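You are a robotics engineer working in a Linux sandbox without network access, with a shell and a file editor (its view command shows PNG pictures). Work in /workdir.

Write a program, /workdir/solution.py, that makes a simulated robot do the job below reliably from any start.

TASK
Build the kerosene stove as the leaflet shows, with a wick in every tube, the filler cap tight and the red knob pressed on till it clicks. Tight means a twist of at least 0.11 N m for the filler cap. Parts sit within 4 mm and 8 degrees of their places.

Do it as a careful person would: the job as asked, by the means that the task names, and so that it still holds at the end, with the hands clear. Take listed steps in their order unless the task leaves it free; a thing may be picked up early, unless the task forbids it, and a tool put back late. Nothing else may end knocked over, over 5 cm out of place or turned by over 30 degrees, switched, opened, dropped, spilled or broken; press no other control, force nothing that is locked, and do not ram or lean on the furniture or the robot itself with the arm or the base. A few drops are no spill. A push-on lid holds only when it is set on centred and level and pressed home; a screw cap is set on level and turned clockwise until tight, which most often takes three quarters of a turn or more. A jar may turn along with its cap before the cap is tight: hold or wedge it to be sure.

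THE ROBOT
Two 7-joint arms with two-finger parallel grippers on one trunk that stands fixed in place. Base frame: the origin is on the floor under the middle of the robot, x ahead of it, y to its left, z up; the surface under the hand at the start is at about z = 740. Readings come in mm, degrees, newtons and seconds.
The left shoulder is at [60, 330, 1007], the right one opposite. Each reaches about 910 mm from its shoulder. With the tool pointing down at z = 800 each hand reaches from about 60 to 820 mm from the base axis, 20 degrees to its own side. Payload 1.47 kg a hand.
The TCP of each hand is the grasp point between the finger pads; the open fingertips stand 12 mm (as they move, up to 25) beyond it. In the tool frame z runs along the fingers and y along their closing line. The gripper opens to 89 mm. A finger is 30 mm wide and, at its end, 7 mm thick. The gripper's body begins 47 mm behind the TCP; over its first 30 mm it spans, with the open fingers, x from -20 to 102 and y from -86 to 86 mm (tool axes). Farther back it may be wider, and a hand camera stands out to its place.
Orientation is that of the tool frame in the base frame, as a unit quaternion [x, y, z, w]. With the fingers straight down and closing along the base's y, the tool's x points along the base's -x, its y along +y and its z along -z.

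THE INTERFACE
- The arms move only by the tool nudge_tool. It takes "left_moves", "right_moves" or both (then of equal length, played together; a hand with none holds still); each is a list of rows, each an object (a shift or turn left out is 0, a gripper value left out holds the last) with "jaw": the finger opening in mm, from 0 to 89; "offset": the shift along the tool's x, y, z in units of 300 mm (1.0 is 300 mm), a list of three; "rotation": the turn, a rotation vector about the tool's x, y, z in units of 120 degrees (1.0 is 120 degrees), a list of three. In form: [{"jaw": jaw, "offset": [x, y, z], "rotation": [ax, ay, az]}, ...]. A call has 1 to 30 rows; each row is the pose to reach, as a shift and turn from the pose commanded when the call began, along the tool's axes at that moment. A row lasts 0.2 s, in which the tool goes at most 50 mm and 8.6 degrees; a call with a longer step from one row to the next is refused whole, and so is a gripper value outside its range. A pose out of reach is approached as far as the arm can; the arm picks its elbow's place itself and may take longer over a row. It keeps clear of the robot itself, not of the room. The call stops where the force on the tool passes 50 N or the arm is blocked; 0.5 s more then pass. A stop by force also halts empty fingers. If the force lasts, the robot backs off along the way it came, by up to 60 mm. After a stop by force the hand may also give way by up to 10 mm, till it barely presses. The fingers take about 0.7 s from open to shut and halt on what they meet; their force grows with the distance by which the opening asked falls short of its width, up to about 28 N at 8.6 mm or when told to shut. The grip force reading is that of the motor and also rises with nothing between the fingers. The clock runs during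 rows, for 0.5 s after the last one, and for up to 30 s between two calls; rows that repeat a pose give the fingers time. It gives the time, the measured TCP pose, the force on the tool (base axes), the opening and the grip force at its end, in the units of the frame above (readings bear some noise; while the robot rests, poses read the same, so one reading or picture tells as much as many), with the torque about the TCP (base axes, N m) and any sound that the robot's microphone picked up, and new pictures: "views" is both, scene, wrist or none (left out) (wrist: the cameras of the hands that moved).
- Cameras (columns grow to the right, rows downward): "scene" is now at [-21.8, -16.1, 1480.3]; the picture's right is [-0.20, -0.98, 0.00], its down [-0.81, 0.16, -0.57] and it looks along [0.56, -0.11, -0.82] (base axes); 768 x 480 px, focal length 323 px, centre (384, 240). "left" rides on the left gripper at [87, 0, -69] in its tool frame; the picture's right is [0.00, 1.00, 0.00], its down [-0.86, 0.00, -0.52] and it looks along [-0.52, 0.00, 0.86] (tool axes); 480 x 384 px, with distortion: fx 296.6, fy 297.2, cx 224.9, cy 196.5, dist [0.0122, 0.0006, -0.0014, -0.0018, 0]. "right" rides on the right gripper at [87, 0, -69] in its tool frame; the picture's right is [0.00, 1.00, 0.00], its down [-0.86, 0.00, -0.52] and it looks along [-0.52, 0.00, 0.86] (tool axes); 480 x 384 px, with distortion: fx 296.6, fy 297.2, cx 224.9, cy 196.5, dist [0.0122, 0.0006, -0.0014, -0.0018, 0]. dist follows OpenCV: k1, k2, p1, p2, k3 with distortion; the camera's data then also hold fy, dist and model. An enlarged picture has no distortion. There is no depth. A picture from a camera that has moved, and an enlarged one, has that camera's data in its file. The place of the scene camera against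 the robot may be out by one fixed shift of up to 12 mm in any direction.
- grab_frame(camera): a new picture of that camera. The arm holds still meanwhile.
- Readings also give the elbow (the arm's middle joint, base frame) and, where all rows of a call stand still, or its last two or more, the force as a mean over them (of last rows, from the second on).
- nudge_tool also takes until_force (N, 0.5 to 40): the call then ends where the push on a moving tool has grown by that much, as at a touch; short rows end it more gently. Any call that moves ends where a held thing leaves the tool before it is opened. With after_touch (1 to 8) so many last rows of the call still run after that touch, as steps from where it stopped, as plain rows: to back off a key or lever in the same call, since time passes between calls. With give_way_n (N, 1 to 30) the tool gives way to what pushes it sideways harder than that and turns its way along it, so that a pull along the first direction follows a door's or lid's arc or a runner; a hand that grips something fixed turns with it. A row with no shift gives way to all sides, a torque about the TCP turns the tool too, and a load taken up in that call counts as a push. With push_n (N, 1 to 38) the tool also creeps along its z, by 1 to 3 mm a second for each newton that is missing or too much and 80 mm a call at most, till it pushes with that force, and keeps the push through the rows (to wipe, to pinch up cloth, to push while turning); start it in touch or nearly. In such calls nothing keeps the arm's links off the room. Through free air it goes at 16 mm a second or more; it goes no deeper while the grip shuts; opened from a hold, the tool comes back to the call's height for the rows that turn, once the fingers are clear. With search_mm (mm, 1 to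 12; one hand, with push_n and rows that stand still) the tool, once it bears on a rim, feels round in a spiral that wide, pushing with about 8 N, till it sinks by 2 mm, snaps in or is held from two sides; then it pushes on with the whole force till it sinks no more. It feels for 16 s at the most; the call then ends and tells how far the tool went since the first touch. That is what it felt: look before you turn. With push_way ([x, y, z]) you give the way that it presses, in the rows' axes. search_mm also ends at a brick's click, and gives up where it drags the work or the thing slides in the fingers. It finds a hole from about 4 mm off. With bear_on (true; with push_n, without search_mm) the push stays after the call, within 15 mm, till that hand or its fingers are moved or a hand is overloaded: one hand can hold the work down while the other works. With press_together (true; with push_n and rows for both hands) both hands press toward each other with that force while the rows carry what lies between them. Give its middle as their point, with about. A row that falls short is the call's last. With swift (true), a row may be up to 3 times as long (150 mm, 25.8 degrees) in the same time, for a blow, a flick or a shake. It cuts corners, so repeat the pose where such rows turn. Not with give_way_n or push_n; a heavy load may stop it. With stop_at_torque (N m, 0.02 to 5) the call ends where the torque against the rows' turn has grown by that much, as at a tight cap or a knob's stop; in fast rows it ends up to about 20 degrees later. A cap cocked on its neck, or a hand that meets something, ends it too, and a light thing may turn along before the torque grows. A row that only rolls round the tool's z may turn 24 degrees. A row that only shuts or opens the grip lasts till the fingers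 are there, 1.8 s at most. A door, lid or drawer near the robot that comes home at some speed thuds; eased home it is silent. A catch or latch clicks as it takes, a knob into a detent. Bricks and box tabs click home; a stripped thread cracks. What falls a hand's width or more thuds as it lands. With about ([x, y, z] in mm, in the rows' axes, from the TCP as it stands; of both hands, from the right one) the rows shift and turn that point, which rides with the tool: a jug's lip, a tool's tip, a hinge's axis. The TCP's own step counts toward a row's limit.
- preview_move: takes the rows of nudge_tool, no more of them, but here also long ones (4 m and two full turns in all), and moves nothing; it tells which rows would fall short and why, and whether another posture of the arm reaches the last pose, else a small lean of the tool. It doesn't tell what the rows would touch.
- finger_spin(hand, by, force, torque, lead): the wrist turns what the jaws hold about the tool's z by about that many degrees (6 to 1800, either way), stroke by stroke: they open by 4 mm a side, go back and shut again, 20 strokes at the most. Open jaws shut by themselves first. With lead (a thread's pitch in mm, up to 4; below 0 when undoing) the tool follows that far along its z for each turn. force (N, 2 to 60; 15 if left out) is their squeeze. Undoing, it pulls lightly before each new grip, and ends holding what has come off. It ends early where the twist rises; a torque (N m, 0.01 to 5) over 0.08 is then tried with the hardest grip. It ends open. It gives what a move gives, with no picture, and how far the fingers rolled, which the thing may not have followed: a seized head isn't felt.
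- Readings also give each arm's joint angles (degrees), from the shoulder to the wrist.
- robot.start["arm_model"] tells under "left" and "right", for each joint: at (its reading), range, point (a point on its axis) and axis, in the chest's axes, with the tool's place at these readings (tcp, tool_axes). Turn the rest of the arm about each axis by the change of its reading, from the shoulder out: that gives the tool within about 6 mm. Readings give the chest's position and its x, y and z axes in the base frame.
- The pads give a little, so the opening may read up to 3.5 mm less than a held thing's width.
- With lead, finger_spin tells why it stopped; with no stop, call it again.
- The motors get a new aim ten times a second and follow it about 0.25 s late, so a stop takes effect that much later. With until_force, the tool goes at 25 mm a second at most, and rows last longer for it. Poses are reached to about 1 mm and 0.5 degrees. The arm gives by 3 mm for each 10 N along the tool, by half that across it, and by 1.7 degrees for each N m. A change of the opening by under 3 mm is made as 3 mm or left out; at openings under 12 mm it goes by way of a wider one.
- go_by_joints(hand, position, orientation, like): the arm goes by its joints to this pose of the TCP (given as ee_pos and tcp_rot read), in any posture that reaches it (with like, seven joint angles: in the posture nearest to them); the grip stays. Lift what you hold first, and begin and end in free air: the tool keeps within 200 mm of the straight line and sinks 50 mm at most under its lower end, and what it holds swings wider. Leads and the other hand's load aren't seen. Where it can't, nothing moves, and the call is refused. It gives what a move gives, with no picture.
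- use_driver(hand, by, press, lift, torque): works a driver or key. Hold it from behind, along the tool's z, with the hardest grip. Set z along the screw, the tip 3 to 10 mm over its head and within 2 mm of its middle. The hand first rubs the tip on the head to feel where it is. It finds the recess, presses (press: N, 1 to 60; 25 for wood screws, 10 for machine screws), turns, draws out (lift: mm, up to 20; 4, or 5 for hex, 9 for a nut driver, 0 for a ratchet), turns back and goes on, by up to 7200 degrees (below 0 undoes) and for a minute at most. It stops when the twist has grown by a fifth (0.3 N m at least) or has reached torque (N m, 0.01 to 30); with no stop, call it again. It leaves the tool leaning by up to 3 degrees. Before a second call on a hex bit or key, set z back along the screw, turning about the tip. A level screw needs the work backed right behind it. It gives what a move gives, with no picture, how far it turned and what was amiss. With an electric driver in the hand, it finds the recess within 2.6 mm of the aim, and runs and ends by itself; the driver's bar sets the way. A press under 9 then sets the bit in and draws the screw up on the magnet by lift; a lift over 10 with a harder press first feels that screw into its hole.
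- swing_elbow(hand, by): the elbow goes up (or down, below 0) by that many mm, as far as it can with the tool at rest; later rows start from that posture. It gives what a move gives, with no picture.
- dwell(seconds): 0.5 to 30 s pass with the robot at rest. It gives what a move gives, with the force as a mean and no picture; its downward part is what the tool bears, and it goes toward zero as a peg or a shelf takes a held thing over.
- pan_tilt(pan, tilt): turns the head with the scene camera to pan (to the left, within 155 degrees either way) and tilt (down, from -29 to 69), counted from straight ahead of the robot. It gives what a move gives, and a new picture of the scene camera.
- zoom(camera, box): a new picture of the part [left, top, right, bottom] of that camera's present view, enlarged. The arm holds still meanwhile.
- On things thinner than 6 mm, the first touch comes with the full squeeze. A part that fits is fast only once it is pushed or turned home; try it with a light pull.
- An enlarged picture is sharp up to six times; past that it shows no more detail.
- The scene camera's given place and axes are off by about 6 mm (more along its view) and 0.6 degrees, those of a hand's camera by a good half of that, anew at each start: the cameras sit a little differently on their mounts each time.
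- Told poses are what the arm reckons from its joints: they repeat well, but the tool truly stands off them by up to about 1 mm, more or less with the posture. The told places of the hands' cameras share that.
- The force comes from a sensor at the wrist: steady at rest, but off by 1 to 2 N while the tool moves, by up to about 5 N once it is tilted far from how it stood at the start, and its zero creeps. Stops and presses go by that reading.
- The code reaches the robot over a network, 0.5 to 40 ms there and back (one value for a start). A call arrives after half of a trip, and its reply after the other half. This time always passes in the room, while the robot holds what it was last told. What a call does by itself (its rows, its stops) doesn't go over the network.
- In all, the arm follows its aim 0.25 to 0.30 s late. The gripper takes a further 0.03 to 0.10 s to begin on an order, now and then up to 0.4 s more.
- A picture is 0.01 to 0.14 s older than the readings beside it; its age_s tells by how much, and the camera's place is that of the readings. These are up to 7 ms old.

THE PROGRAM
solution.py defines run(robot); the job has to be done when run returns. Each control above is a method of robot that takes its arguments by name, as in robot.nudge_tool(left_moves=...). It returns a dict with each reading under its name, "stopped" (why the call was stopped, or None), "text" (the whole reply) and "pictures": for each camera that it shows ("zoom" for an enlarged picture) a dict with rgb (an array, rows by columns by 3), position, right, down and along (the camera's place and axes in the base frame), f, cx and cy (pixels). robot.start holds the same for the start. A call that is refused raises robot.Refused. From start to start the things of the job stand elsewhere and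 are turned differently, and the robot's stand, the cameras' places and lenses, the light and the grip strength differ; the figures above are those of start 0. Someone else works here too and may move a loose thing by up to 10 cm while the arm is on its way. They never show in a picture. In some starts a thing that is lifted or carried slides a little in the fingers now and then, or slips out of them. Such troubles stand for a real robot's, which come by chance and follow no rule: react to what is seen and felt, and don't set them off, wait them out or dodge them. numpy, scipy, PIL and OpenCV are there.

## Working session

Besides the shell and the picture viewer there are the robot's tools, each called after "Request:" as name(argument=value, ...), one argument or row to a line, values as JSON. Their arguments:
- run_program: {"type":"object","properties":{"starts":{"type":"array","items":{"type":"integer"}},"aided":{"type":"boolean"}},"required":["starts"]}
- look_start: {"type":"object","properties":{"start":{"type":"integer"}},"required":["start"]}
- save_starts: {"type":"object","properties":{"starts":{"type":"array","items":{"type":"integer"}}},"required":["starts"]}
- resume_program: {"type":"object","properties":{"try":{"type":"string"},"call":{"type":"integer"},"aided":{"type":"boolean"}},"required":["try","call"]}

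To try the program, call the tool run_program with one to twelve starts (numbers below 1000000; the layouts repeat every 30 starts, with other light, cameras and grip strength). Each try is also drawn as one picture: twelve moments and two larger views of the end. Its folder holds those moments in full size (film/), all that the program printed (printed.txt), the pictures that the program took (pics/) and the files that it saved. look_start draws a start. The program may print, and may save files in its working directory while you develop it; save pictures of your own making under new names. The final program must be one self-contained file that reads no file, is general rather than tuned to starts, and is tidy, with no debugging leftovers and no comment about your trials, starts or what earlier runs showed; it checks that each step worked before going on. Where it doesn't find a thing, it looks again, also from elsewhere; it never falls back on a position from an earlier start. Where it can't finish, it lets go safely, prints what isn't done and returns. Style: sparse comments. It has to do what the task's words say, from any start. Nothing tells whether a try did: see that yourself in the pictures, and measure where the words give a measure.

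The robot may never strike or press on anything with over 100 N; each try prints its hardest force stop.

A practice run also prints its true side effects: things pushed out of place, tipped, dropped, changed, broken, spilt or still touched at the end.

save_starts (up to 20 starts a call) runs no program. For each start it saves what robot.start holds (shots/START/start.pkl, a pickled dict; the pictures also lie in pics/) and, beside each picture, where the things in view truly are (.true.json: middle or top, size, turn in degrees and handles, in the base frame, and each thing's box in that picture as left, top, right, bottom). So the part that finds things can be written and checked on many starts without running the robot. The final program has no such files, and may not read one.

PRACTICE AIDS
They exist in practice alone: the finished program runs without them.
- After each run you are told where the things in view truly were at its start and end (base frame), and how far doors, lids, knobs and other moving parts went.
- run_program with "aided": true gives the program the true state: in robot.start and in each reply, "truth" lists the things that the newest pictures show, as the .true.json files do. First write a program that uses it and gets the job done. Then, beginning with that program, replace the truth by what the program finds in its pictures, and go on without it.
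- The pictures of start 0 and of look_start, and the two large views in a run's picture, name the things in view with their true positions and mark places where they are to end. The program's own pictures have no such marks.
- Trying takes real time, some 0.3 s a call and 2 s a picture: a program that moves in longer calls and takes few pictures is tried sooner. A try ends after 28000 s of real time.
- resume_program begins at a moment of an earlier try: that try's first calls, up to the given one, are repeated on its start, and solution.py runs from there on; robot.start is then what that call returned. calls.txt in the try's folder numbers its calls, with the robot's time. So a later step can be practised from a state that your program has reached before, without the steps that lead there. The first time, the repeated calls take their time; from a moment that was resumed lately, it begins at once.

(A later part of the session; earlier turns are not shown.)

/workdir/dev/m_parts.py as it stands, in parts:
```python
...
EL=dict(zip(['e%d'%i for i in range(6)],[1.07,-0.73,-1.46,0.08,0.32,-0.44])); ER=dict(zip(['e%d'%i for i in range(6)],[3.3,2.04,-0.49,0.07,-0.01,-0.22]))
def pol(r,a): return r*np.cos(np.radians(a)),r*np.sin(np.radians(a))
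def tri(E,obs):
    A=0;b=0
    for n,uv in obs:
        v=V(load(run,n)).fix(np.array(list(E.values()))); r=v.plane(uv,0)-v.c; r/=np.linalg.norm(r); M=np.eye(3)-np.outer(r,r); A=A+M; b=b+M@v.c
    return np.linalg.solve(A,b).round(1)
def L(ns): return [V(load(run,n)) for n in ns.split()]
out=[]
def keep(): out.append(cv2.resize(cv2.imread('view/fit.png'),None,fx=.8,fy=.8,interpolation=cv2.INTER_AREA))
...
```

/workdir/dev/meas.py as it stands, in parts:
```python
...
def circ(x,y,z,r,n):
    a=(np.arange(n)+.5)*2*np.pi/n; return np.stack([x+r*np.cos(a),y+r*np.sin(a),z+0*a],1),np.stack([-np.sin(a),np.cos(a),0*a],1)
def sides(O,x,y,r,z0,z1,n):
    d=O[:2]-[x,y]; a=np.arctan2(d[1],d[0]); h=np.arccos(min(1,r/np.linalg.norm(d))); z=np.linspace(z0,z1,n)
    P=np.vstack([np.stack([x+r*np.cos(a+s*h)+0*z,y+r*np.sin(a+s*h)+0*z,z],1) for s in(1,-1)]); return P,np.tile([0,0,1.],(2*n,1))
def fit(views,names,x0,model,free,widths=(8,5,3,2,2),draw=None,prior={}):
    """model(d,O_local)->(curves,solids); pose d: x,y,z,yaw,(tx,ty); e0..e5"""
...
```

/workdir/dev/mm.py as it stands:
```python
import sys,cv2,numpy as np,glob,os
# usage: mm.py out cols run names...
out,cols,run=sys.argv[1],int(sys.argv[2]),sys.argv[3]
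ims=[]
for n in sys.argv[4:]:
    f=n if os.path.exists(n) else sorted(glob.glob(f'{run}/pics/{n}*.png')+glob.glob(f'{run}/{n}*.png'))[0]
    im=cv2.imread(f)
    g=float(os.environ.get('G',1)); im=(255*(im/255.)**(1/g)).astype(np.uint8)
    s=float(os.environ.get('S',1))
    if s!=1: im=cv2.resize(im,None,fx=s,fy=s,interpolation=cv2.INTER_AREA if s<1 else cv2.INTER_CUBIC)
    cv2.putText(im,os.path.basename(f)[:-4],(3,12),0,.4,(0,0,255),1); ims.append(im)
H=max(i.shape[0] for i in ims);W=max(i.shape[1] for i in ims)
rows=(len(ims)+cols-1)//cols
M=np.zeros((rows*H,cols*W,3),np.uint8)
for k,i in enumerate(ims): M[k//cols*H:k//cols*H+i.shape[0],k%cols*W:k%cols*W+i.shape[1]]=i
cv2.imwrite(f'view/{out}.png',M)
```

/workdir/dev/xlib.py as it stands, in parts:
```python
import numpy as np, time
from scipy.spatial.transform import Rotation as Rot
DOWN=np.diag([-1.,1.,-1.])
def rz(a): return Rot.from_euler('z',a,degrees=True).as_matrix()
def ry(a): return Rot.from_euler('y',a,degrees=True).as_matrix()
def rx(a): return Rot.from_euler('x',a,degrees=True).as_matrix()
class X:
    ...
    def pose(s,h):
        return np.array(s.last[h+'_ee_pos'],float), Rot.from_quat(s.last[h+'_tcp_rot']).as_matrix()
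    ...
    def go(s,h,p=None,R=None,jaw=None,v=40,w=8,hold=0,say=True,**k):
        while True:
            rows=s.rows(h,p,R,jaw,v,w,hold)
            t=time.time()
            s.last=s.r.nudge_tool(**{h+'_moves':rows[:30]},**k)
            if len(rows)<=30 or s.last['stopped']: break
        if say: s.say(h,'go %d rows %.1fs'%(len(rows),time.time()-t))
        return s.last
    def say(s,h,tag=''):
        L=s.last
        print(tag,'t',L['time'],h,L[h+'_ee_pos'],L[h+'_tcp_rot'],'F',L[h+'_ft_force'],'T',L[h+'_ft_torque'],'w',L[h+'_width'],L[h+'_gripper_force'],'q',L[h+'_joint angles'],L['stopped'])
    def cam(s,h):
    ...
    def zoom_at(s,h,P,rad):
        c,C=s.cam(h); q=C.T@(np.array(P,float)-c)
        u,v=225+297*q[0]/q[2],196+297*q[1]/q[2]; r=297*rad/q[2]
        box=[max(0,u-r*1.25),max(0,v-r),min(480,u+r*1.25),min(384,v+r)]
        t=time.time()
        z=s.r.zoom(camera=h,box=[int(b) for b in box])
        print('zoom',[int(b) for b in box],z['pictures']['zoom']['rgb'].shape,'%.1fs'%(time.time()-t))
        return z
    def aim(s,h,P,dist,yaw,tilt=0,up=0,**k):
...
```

View /workdir/view/fit.png

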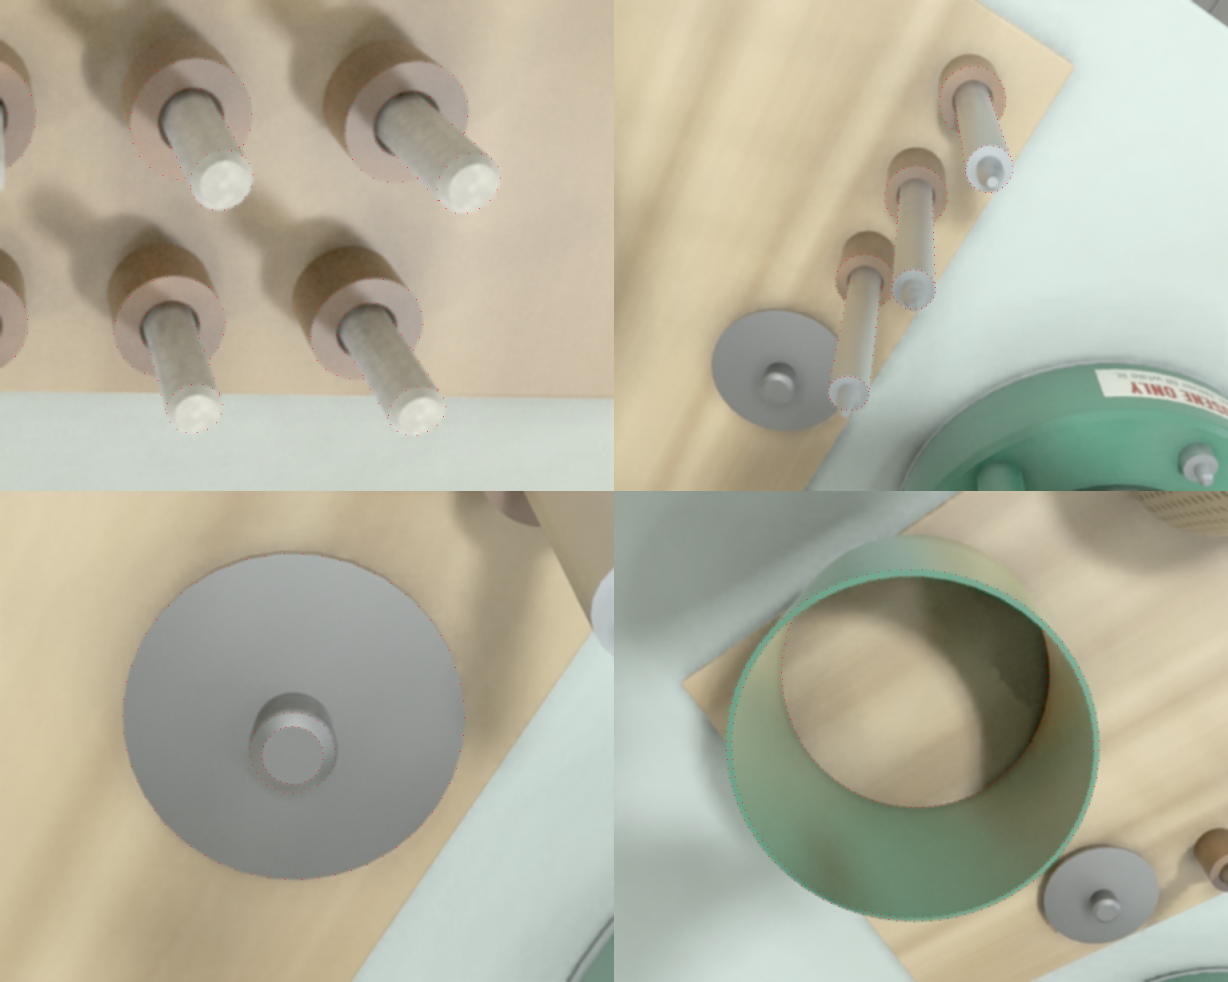

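View /workdir/view/a.png

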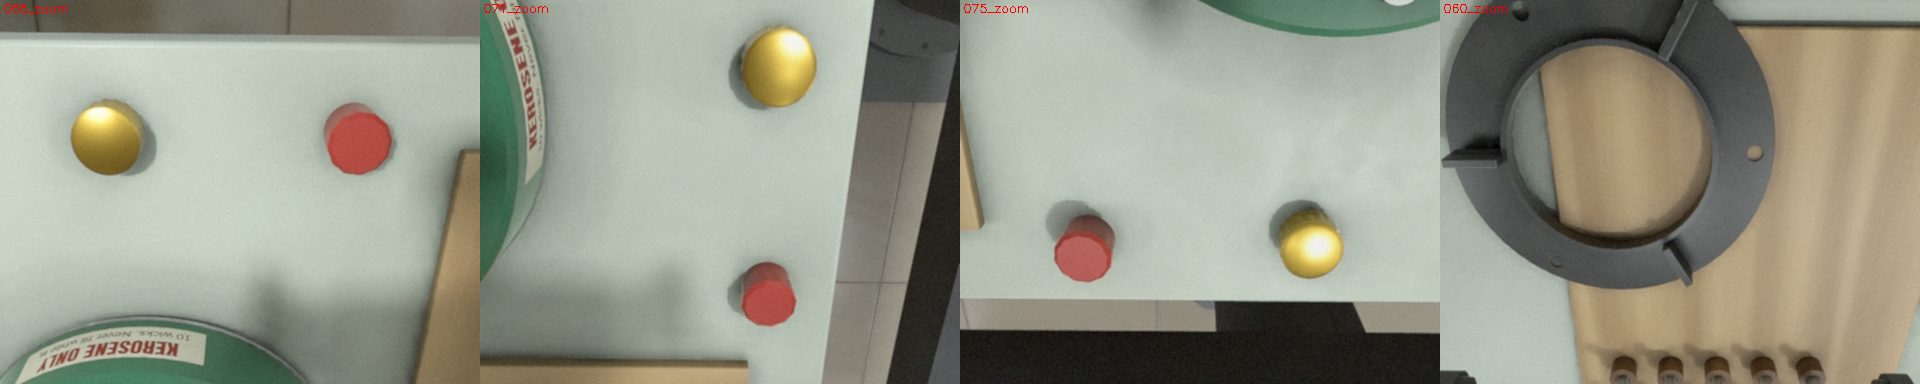

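```bash
cd /workdir; python3 - <<'E'
s=open('dev/m_parts.py').read().split("print('wicks')")[0]
s+='''
k=tri(EL,[('066',(359,143)),('071',(289,298)),('075',(124,256))]); c=tri(EL,[('066',(106,139)),('071',(300,67)),('075',(352,246))]); print(k,c)
def m(d,O): return [circ(0,0,d['H'],d['r'],40),circ(0,0,0,d['r'],40),sides(O,0,0,d['r'],2,d['H']-2,8)],[(0,0,d['r'],0,0,d['H'])]
for P,r in ((k,12.5),(c,14.5)):
    d=dict(x=P[0],y=P[1],z=740,yaw=0,H=P[2]-740,r=r,**EL)
    fit(L('066 071 075 072 073 076 077'),0,d,m,'x y H r'.split(),widths=(8,6,4,3,2),draw=[2]); keep()
def m(d,O):
    cur=[circ(0,0,d['t'],d['ro'],120),circ(0,0,d['cz'],d['co'],90),circ(0,0,d['cz'],d['ci'],90),circ(0,0,d['b'],d['ci'],90)]+[circ(*pol(d['R'],a),d['t'],d['h'],16) for a in (0,120,240)]
    for a in (60,180,300):
        u=np.array([*pol(1,a),0]); n=np.array([-u[1],u[0],0]); r=np.linspace(d['f0']+2,d['f1']-2,10)
        for s in (1,-1): cur.append((r[:,None]*u+s*d['ft']*n+[0,0,d['fz']],np.tile(u,(10,1))))
        for e in ('f0','f1'): cur.append((d[e]*u+np.array([-1,0,1])[:,None]*n+[0,0,d['fz']],np.tile(n,(3,1))))
    return cur,[(0,0,d['ro'],d['ci'],0,d['t']),(0,0,d['co'],d['ci'],0,d['cz'])]
d=dict(x=526,y=452.5,z=749,yaw=-90,t=3,ro=108,cz=12,co=67,ci=63,R=94,h=5,b=0,f0=66,f1=104,ft=2.5,fz=26,**EL)
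vs=L('055 057 060 062')
d=fit(vs,0,d,m,'x y yaw'.split(),widths=(8,6,4),draw=[2])
fit(vs,0,d,m,'x y yaw t ro cz co ci R h b f0 f1 ft fz'.split(),widths=(5,4,3,2,2),draw=[1,2]); keep()
cv2.imwrite('view/fit.png',np.vstack([np.hstack(out[:2]),out[2][:,:out[0].shape[1]*2]]))
'''
open('dev/m_parts2.py','w').write(s)
E
python3 dev/m_parts2.py
```

```text
[262.8 162.3 758. ] [264.5  51.7 751.1]
rms 0.347 {'x': 263.04, 'y': 163.03, 'H': 19.47, 'r': 13.5}
shift [[0.1, 1.6], [0.3, 0.8], [-0.0, 0.3], [0.0, 1.7], [0.0, -0.0], [0.2, 0.0], [0.0, 0.0]]
rms 0.293 {'x': 264.46, 'y': 52.17, 'H': 16.11, 'r': 15.08}
shift [[0.3, -0.0], [0.4, 0.0], [-0.1, -1.0], [-0.0, -0.0], [0.4, 0.2], [-0.0, 0.0], [0.0, -3.7]]
rms 0.662 {'x': 525.74, 'y': 453.27, 'yaw': -89.81}
shift [[-2.1, -0.1], [0.2, -2.3], [2.5, -0.5], [-0.2, -1.9]]
rms 0.294 {'x': 526.01, 'y': 451.95, 'yaw': -89.83, 't': 1.77, 'ro': 107.84, 'cz': 14.32, 'co': 65.99, 'ci': 61.96, 'R': 94.95, 'h': 4.89, 'b': 7.35, 'f0': 67.23, 'f1': 103.83, 'ft': 3.1, 'fz': 24.97}
shift [[0.3, -0.0], [0.7, -0.1], [0.4, 0.2], [0.2, -0.0]]
```

View /workdir/view/fit.png

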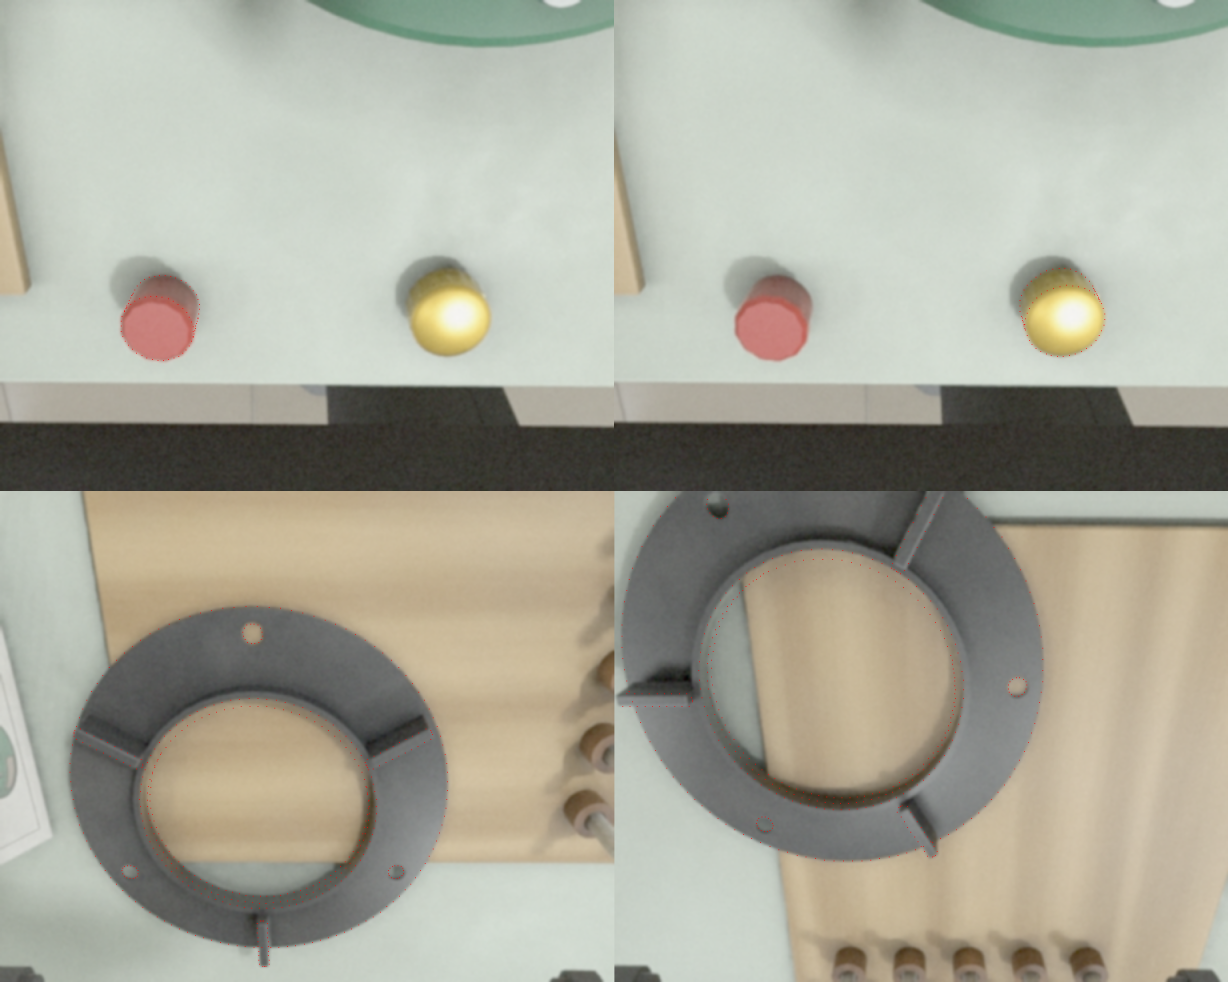

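```bash
cd /workdir; python3 - <<'E'
s=open('dev/xlib.py').read()
s=s.replace("import numpy as np, time\n","import numpy as np, time\nLOG=open('log.txt','w')\ndef print(*a): LOG.write(' '.join(str(x) for x in a)+'\\n'); LOG.flush()\n")
s=s.replace("""        print(tag,'t',L['time'],h,L[h+'_ee_pos'],L[h+'_tcp_rot'],'F',L[h+'_ft_force'],'T',L[h+'_ft_torque'],'w',L[h+'_width'],L[h+'_gripper_force'],'q',L[h+'_joint angles'],L['stopped'])""",
"""        extra=[l for l in L['text'].split('\\n') if not l.startswith(('time','left_','right_','chest','head','left joints','right joints'))]
        print(tag,'t',L['time'],h[0],L[h+'_ee_pos'],'F',L[h+'_ft_force'],'T',L[h+'_ft_torque'],'w',L[h+'_width'],L[h+'_gripper_force'],L['stopped'] or '',extra or '',[k for k in L if k not in s.r.start and 'joints allow' not in k] or '')""")
s=s.replace("'go %d rows %.1fs'%(len(rows),time.time()-t)","'go'").replace("        print('zoom',[int(b) for b in box],z['pictures']['zoom']['rgb'].shape,'%.1fs'%(time.time()-t))\n","")
s+='''
    def zs(s,P,rad):
        p=s.r.start['pictures']['scene']; q=np.array([p['right'],p['down'],p['along']])@(np.array(P,float)-p['position'])
        u,v=384+p['f']*q[0]/q[2],240+p['f']*q[1]/q[2]; r=p['f']*rad/q[2]
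        return s.r.zoom(camera='scene',box=[int(u-1.6*r),int(v-r),int(u+1.6*r),int(v+r)])
    def at(s,h,p,R=None,**k):
        s.go(h,p,R,say=False,hold=1,**k); return s.go(h,p,R,hold=1)
'''
open('dev/xlib.py','w').write(s)
E
cat dev/xlib.py > solution.py; cat >> solution.py <<'E'
def run(robot):
    x=X(robot); T=np.array([476,61.7,740]); h='left'
    def tp(r,a,z): return T+[r*np.cos(np.radians(a-171)),r*np.sin(np.radians(a-171)),z]
    x.go('right',[400,-330,1050],rz(-30)@DOWN)
    R=rz(0)@DOWN
    print('KNOB')
    x.go(h,[263,163,900],R,jaw=45); x.at(h,[263,163,770],R); x.go(h,jaw=0,hold=3); x.go(h,[263,163,900]); x.zoom_at(h,[263,163,885],35)
    x.at(h,tp(94,0,78+30+5),R); x.zoom_at(h,tp(94,0,80),35); x.zs(tp(94,0,80),50)
    p=x.pose(h)[0]
    for k in range(1,13):
        x.r.nudge_tool(left_moves=[{'offset':[0,0,2/300]}]*2); x.last=x.r.dwell(seconds=0.5); x.say(h,'step')
        if abs(x.last['left_ft_force'][2])>30: break
    x.zoom_at(h,tp(94,0,80),35); x.zs(tp(94,0,80),50)
    x.go(h,jaw=40,hold=2); x.go(h,tp(94,0,200)); x.zoom_at(h,tp(94,0,80),35); x.zs(tp(94,0,80),50)
    print('CAP')
    x.go(h,[264.5,52,900],R,jaw=48); x.at(h,[264.5,52,768],R); x.go(h,jaw=0,hold=3); x.go(h,[264.5,52,920]); x.zoom_at(h,[264.5,52,900],35)
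    x.go(h,tp(94,120,180),rz(150)@DOWN)
    x.at(h,tp(94,120,71+28+5)); x.zoom_at(h,tp(94,120,75),35)
    x.go(h,x.pose(h)[0]-[0,0,20],v=1,until_force=4)
    x.last=x.r.dwell(seconds=0.5); x.say(h,'dwell')
    x.zoom_at(h,tp(94,120,75),35)
    for k in range(3):
        for j in range(5):
            x.last=robot.nudge_tool(left_moves=[{'rotation':[0,0,8*i/120]} for i in (1,2,3,4,4)],push_n=5,stop_at_torque=0.2); x.say(h,'turn')
            if x.last['stopped']: break
        if x.last['stopped']: break
        x.go(h,jaw=42,hold=2); x.go(h,None,rz(150)@DOWN); x.go(h,jaw=0,hold=3)
    x.last=x.r.dwell(seconds=0.5); x.say(h,'dwell')
    x.go(h,jaw=42,hold=2); x.go(h,tp(94,120,200)); x.zoom_at(h,tp(94,120,75),35); x.zs(tp(0,0,80),130)
    print('WICK')
    for k,(wx,wy) in enumerate(((337,295),(295,295))):
        R=rz(99+36*k)@DOWN
        x.go(h,[wx,wy,930],rz(90)@DOWN,jaw=22); x.at(h,[wx,wy,803-14+24.3]); x.go(h,jaw=0,hold=3); x.go(h,[wx,wy,930]); x.zoom_at(h,[wx,wy,890],35)
        x.go(h,tp(44,36*k,190),R); x.at(h,tp(44,36*k,101+64.3+4),R); x.zoom_at(h,tp(44,36*k,105),35)
        x.go(h,x.pose(h)[0]-[0,0,12],v=1,until_force=4)
        if k==0: x.go(h,x.pose(h)[0]-[0,0,28],v=1,until_force=4); x.zoom_at(h,tp(44,36*k,105),35)
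        x.go(h,jaw=17,hold=2); x.go(h,tp(44,36*k,200)); x.zoom_at(h,tp(44,36*k,105),45); x.zs(tp(0,0,100),70)
E
```

```text
(no output)
```

Request:
run_program(
  starts=[1],
)

```text
start 1: the program ran to its end; ended at 150 s after 115 calls; force stops 0; side effects: none; picture: runs/008_start1/film.png
truly, at the start (base frame, mm): stove tank middle [476.0, 62.0, 790.0], turned -81.0 degrees; wick middle [295.0, 455.0, 776.0], turned -90.0 degrees; wick middle [295.0, 415.0, 776.0], turned -90.0 degrees; wick middle [295.0, 375.0, 776.0], turned -90.0 degrees; wick middle [295.0, 335.0, 776.0], turned -90.0 degrees; wick middle [295.0, 295.0, 776.0], turned -90.0 degrees; wick middle [337.0, 455.0, 776.0], turned -90.0 degrees; wick middle [337.0, 415.0, 776.0], turned -90.0 degrees; wick middle [337.0, 375.0, 776.0], turned -90.0 degrees; wick middle [337.0, 335.0, 776.0], turned -90.0 degrees; wick middle [337.0, 295.0, 776.0], turned -90.0 degrees; inner sleeve middle [754.0, -74.0, 782.0], turned 17.0 degrees; outer sleeve middle [298.0, -350.0, 797.0], turned 171.0 degrees; heat shield middle [493.0, -308.0, 806.0], turned 175.0 degrees; flame spreader middle [463.0, -140.0, 762.0], turned -90.0 degrees; stove leg middle [300.0, -130.0, 818.0], turned -90.0 degrees
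truly, at the end (base frame, mm): stove tank middle [476.0, 62.0, 790.0], turned -81.0 degrees; wick middle [295.0, 455.0, 776.0], turned -90.0 degrees; wick middle [295.0, 415.0, 776.0], turned -90.0 degrees; wick middle [295.0, 375.0, 776.0], turned -90.0 degrees; wick middle [295.0, 335.0, 776.0], turned -90.0 degrees; wick middle [445.0, 30.0, 838.0], turned -45.0 degrees; wick middle [337.0, 455.0, 776.0], turned -90.0 degrees; wick middle [337.0, 415.0, 776.0], turned -90.0 degrees; wick middle [337.0, 375.0, 776.0], turned -90.0 degrees; wick middle [337.0, 335.0, 776.0], turned -90.0 degrees; wick middle [433.0, 54.0, 838.0], turned -81.0 degrees; inner sleeve middle [754.0, -74.0, 782.0], turned 17.0 degrees; outer sleeve middle [298.0, -350.0, 797.0], turned 171.0 degrees; heat shield middle [493.0, -308.0, 806.0], turned 175.0 degrees; flame spreader middle [463.0, -140.0, 762.0], turned -90.0 degrees; stove leg middle [300.0, -130.0, 818.0], turned -90.0 degrees
```

```bash
cd /workdir; d=$(ls -d runs/* | tail -1); echo $d; cut -c1-260 $d/log.txt; ls $d/pics | grep png | sed 's/_zoom.png//' | tr '\n' ' '
```

```text
runs/008_start1
go t 2.0 r [400.3, -330.2, 1050.1] F [0.0, -0.3, 0.3] T [0.04, 0.0, 0.0] w 88.7 0.1   
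KNOB
go t 4.1 l [262.1, 163.2, 900.1] F [0.1, 0.1, 0.4] T [-0.01, 0.01, -0.01] w 45.2 0.0   
go t 6.7 l [263.2, 163.1, 769.9] F [0.2, 0.0, 0.3] T [0.0, 0.04, -0.01] w 45.2 0.0   
go t 8.2 l [263.0, 163.0, 769.9] F [0.2, 0.4, 0.4] T [-0.07, 0.04, 0.0] w 27.5 27.6   ['left_mean force', 'right_mean force']
go t 9.6 l [262.2, 164.5, 899.7] F [-0.2, -0.4, -0.4] T [0.04, 0.0, 0.0] w 27.5 28.2   
go t 12.5 l [383.4, 46.5, 853.2] F [-0.2, 0.3, -0.2] T [-0.05, -0.02, 0.0] w 27.5 28.1   
step t 14.5 l [383.3, 46.5, 851.0] F [0.1, 0.1, 0.1] T [-0.02, 0.03, 0.0] w 27.5 28.0   ['left_mean force', 'right_mean force']
step t 16.5 l [383.6, 46.6, 849.1] F [0.1, 0.3, 0.1] T [-0.04, 0.01, -0.01] w 27.5 28.3   ['left_mean force', 'right_mean force']
step t 18.4 l [383.5, 46.4, 846.9] F [0.0, 0.1, 0.1] T [-0.03, 0.01, -0.01] w 27.5 28.0   ['left_mean force', 'right_mean force']
step t 20.4 l [383.3, 46.5, 845.1] F [0.1, 0.1, 0.2] T [-0.02, 0.01, 0.0] w 27.5 27.7   ['left_mean force', 'right_mean force']
step t 22.4 l [383.6, 46.7, 842.9] F [0.8, 0.5, -0.2] T [0.0, -0.01, 0.0] w 27.5 27.8   ['left_mean force', 'right_mean force']
step t 24.4 l [383.4, 46.6, 840.8] F [-0.2, 0.5, 0.0] T [-0.05, -0.05, 0.0] w 27.5 28.1   ['left_mean force', 'right_mean force']
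step t 26.4 l [383.4, 46.6, 838.8] F [0.5, 0.2, -0.1] T [-0.02, 0.04, -0.01] w 27.5 27.8   ['left_mean force', 'right_mean force']
step t 28.3 l [383.7, 47.0, 836.7] F [0.5, 0.9, 0.0] T [-0.04, 0.0, 0.0] w 27.5 27.8   ['left_mean force', 'right_mean force']
step t 30.3 l [383.5, 47.0, 836.4] F [1.5, 1.1, 3.1] T [0.0, -0.04, -0.01] w 27.5 28.3   ['left_mean force', 'right_mean force']
step t 32.3 l [384.0, 46.7, 836.2] F [-1.0, 2.9, 9.1] T [0.02, 0.02, -0.01] w 27.5 27.5   ['left_mean force', 'right_mean force']
step t 34.3 l [384.2, 46.5, 836.0] F [-1.5, 5.2, 14.1] T [0.05, 0.08, -0.01] w 27.5 28.0   ['left_mean force', 'right_mean force']
step t 36.3 l [383.7, 47.0, 835.2] F [-3.6, 8.2, 18.4] T [0.1, 0.09, 0.01] w 27.5 28.2   ['left_mean force', 'right_mean force']
go t 38.5 l [383.7, 47.1, 835.3] F [0.2, 0.1, 0.4] T [-0.02, 0.02, 0.0] w 40.5 0.0   ['left_mean force', 'right_mean force']
go t 39.7 l [382.6, 46.7, 934.1] F [-0.1, 0.2, 0.0] T [-0.03, -0.02, -0.01] w 40.5 0.0   
CAP
go t 41.1 l [264.4, 52.6, 900.2] F [0.1, 0.5, 0.3] T [-0.06, 0.02, 0.0] w 48.3 0.1   
go t 43.8 l [264.0, 51.3, 767.9] F [0.2, 0.2, 0.1] T [-0.02, 0.04, 0.0] w 48.3 0.0   
go t 45.5 l [265.1, 51.5, 768.1] F [-0.2, 0.4, 0.6] T [-0.04, -0.02, -0.01] w 29.9 27.9   ['left_mean force', 'right_mean force']
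go t 47.1 l [263.8, 52.4, 919.7] F [0.1, 0.0, -0.2] T [-0.01, 0.02, -0.01] w 29.9 27.9   
go t 51.5 l [534.5, -13.8, 920.4] F [0.2, 0.2, 0.0] T [-0.04, 0.03, 0.0] w 29.9 27.8   
go t 53.6 l [534.6, -11.7, 844.7] F [0.2, 0.1, 0.1] T [-0.03, 0.03, -0.01] w 29.9 27.8   
go t 56.0 l [535.0, -11.7, 839.1] F [0.3, 0.2, 0.6] T [-0.06, 0.02, -0.01] w 29.9 27.9 stopped in row 9 (left hand): the force on the tool changed by as much as was asked; the commanded pose now lies on the row's line, as far along as the tool got ["stopped in
dwell t 57.0 l [535.0, -11.7, 839.1] F [0.1, 0.3, 0.3] T [-0.05, 0.0, -0.01] w 29.9 27.6   ['left_mean force', 'right_mean force']
turn t 58.6 l [535.1, -11.8, 838.1] F [1.0, -0.7, 3.1] T [-0.02, -0.01, 0.0] w 29.9 28.1   
turn t 60.2 l [535.0, -12.9, 838.4] F [-0.3, -1.6, 4.9] T [-0.02, 0.08, 0.01] w 29.9 28.1   
turn t 61.8 l [534.0, -13.6, 838.2] F [-2.1, -1.3, 5.4] T [0.02, 0.14, 0.02] w 29.9 27.8   
turn t 63.3 l [534.4, -12.5, 838.5] F [-3.6, 1.4, 6.1] T [0.03, 0.13, 0.04] w 29.9 28.4   
turn t 64.9 l [534.9, -12.5, 838.9] F [-2.2, 0.2, 5.0] T [0.03, 0.09, 0.02] w 29.9 27.8   
go t 66.7 l [535.1, -12.4, 838.8] F [0.1, 0.1, 0.0] T [-0.03, 0.01, -0.01] w 42.2 0.1   ['left_mean force', 'right_mean force']
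go t 71.4 l [534.2, -12.0, 835.5] F [0.0, 0.0, 0.5] T [-0.01, 0.0, -0.01] w 42.2 0.0   
go t 73.0 l [535.2, -11.2, 835.7] F [-1.0, 2.6, 1.4] T [0.0, 0.01, -0.01] w 30.9 27.7   ['left_mean force', 'right_mean force']
turn t 74.6 l [535.1, -11.2, 835.4] F [-1.9, 2.3, 3.7] T [0.04, 0.04, 0.01] w 30.9 27.9   
turn t 76.2 l [535.0, -11.2, 835.0] F [-2.8, 3.5, 5.2] T [0.0, 0.05, 0.01] w 30.3 28.3   
turn t 77.7 l [534.9, -11.2, 834.7] F [-3.3, 3.6, 5.7] T [-0.01, 0.03, -0.01] w 30.3 27.9   
turn t 79.3 l [535.0, -11.1, 834.3] F [-2.8, 2.9, 5.1] T [0.06, 0.09, 0.0] w 30.3 28.0   
turn t 80.9 l [535.0, -11.0, 834.0] F [-1.8, 2.7, 3.5] T [-0.02, 0.04, 0.01] w 30.3 27.7   
go t 82.7 l [535.0, -11.0, 834.0] F [0.1, 0.1, -0.1] T [-0.02, 0.01, -0.01] w 41.5 0.1   ['left_mean force', 'right_mean force']
go t 87.2 l [535.0, -11.6, 832.3] F [0.2, 0.5, 0.5] T [-0.08, 0.02, -0.01] w 41.5 0.0   
go t 89.0 l [535.3, -11.2, 832.4] F [0.9, 1.3, 0.4] T [-0.03, -0.03, 0.01] w 30.9 28.1   ['left_mean force', 'right_mean force']
turn t 90.6 l [535.2, -11.4, 832.1] F [-0.8, 2.2, 3.3] T [-0.07, 0.08, 0.01] w 30.3 28.3   
turn t 92.1 l [535.0, -11.5, 831.8] F [-1.3, 2.3, 5.4] T [0.0, 0.11, 0.02] w 30.3 27.9   
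turn t 93.7 l [534.7, -12.0, 831.4] F [-1.2, 1.9, 3.5] T [-0.03, 0.07, 0.01] w 30.3 28.2   
turn t 95.3 l [534.6, -11.9, 831.1] F [-1.3, 1.8, 5.3] T [0.03, 0.1, 0.03] w 30.3 28.1   
turn t 96.8 l [534.6, -11.5, 830.6] F [-1.2, 2.2, 5.3] T [-0.01, 0.06, 0.03] w 30.3 27.6   
go t 98.6 l [534.6, -11.5, 830.7] F [0.0, 0.2, 0.3] T [-0.04, 0.0, 0.0] w 41.5 0.0   ['left_mean force', 'right_mean force']
go t 103.3 l [535.0, -11.4, 828.3] F [0.0, 0.4, 0.0] T [-0.07, 0.01, 0.01] w 41.5 0.0   
go t 104.9 l [535.1, -11.2, 828.2] F [0.1, 0.0, 0.3] T [-0.02, 0.0, 0.0] w 30.3 28.0   ['left_mean force', 'right_mean force']
dwell t 105.9 l [535.1, -11.2, 828.2] F [0.3, 0.0, 0.3] T [-0.03, 0.04, -0.02] w 30.3 27.4   ['left_mean force', 'right_mean force']
go t 107.3 l [535.1, -11.2, 828.2] F [0.0, 0.2, 0.3] T [-0.05, 0.01, 0.01] w 42.5 0.1   ['left_mean force', 'right_mean force']
go t 108.5 l [534.7, -10.6, 939.2] F [0.0, 0.5, -0.2] T [-0.1, 0.01, -0.01] w 42.5 0.0   
WICK
go t 111.2 l [336.8, 294.0, 930.2] F [-0.1, -0.3, 0.2] T [0.01, -0.03, 0.0] w 22.4 0.0   
go t 113.5 l [337.0, 295.5, 812.8] F [0.1, 0.4, 0.5] T [-0.07, 0.03, 0.0] w 22.4 0.0   
go t 115.1 l [337.0, 295.5, 812.8] F [0.1, 0.2, 0.2] T [-0.04, 0.02, 0.0] w 9.9 28.0   ['left_mean force', 'right_mean force']
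go t 116.3 l [337.3, 294.0, 930.9] F [0.4, 0.0, 0.4] T [0.0, 0.05, -0.02] w 9.9 28.1   
go t 119.1 l [432.3, 55.7, 929.6] F [0.0, 0.2, -0.4] T [-0.02, 0.0, 0.01] w 9.9 28.3   
go t 121.9 l [433.0, 54.9, 909.7] F [0.2, 0.1, 0.4] T [-0.03, 0.02, 0.01] w 9.9 27.7   
go t 124.8 l [433.1, 55.1, 897.3] F [0.3, 0.3, 0.5] T [-0.05, 0.03, 0.0] w 9.9 27.9   
go t 130.7 l [432.9, 54.9, 874.8] F [0.2, 0.5, 0.6] T [-0.03, 0.04, 0.01] w 9.9 27.7 stopped in row 27 (left hand): the force on the tool changed by as much as was asked; the commanded pose now lies on the row's line, as far along as the tool got ["stopped in 
go t 132.1 l [432.9, 54.9, 874.8] F [0.3, 0.5, 0.1] T [-0.07, 0.04, 0.01] w 16.7 0.1   ['left_mean force', 'right_mean force']
go t 133.1 l [432.9, 54.4, 940.4] F [-0.1, 0.4, 0.4] T [-0.07, -0.01, 0.0] w 16.7 0.1   
go t 135.1 l [293.8, 295.5, 929.1] F [0.0, 0.3, 0.1] T [-0.04, -0.01, 0.0] w 21.8 0.0   
go t 137.4 l [295.6, 294.8, 813.9] F [0.5, 0.2, 0.3] T [-0.05, 0.05, 0.0] w 21.8 0.0   
go t 139.2 l [295.7, 294.7, 813.1] F [-0.1, 0.2, 0.3] T [-0.04, -0.03, 0.0] w 9.9 28.1   ['left_mean force', 'right_mean force']
go t 140.3 l [293.9, 295.3, 930.4] F [0.0, 0.5, 0.6] T [-0.09, -0.03, 0.0] w 9.9 28.0   
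go t 142.5 l [445.9, 29.6, 930.4] F [0.4, 0.4, 0.2] T [-0.09, 0.03, 0.0] w 9.9 28.1   
go t 144.5 l [444.3, 30.2, 909.3] F [-0.1, 0.4, 0.1] T [-0.07, -0.03, 0.0] w 9.9 27.3   
go t 147.7 l [444.7, 30.2, 897.5] F [0.1, 0.3, 0.3] T [-0.07, 0.02, 0.0] w 9.9 27.9   
go t 149.0 l [444.7, 30.2, 897.5] F [0.2, 0.5, 0.3] T [-0.09, 0.02, 0.0] w 16.7 0.1   ['left_mean force', 'right_mean force']
go t 150.0 l [444.4, 30.8, 940.3] F [0.0, 0.1, 0.1] T [-0.03, -0.02, 0.0] w 16.7 0.0   
000_left.png 000_right.png 000_scene.png 008 012 013 042 043 046 047 055 060 063 098 099 106 111 115 118 119 126 130 135 136 
```

```bash
cd /workdir; G=1.3 S=0.8 python3 dev/mm.py a 4 runs/008_start1 008 012 042 046 055 060 063 098 106 111 115 119 ; G=1.3 S=0.6 python3 dev/mm.py b 3 runs/008_start1 047 099 136
```

```text
(no output)
```

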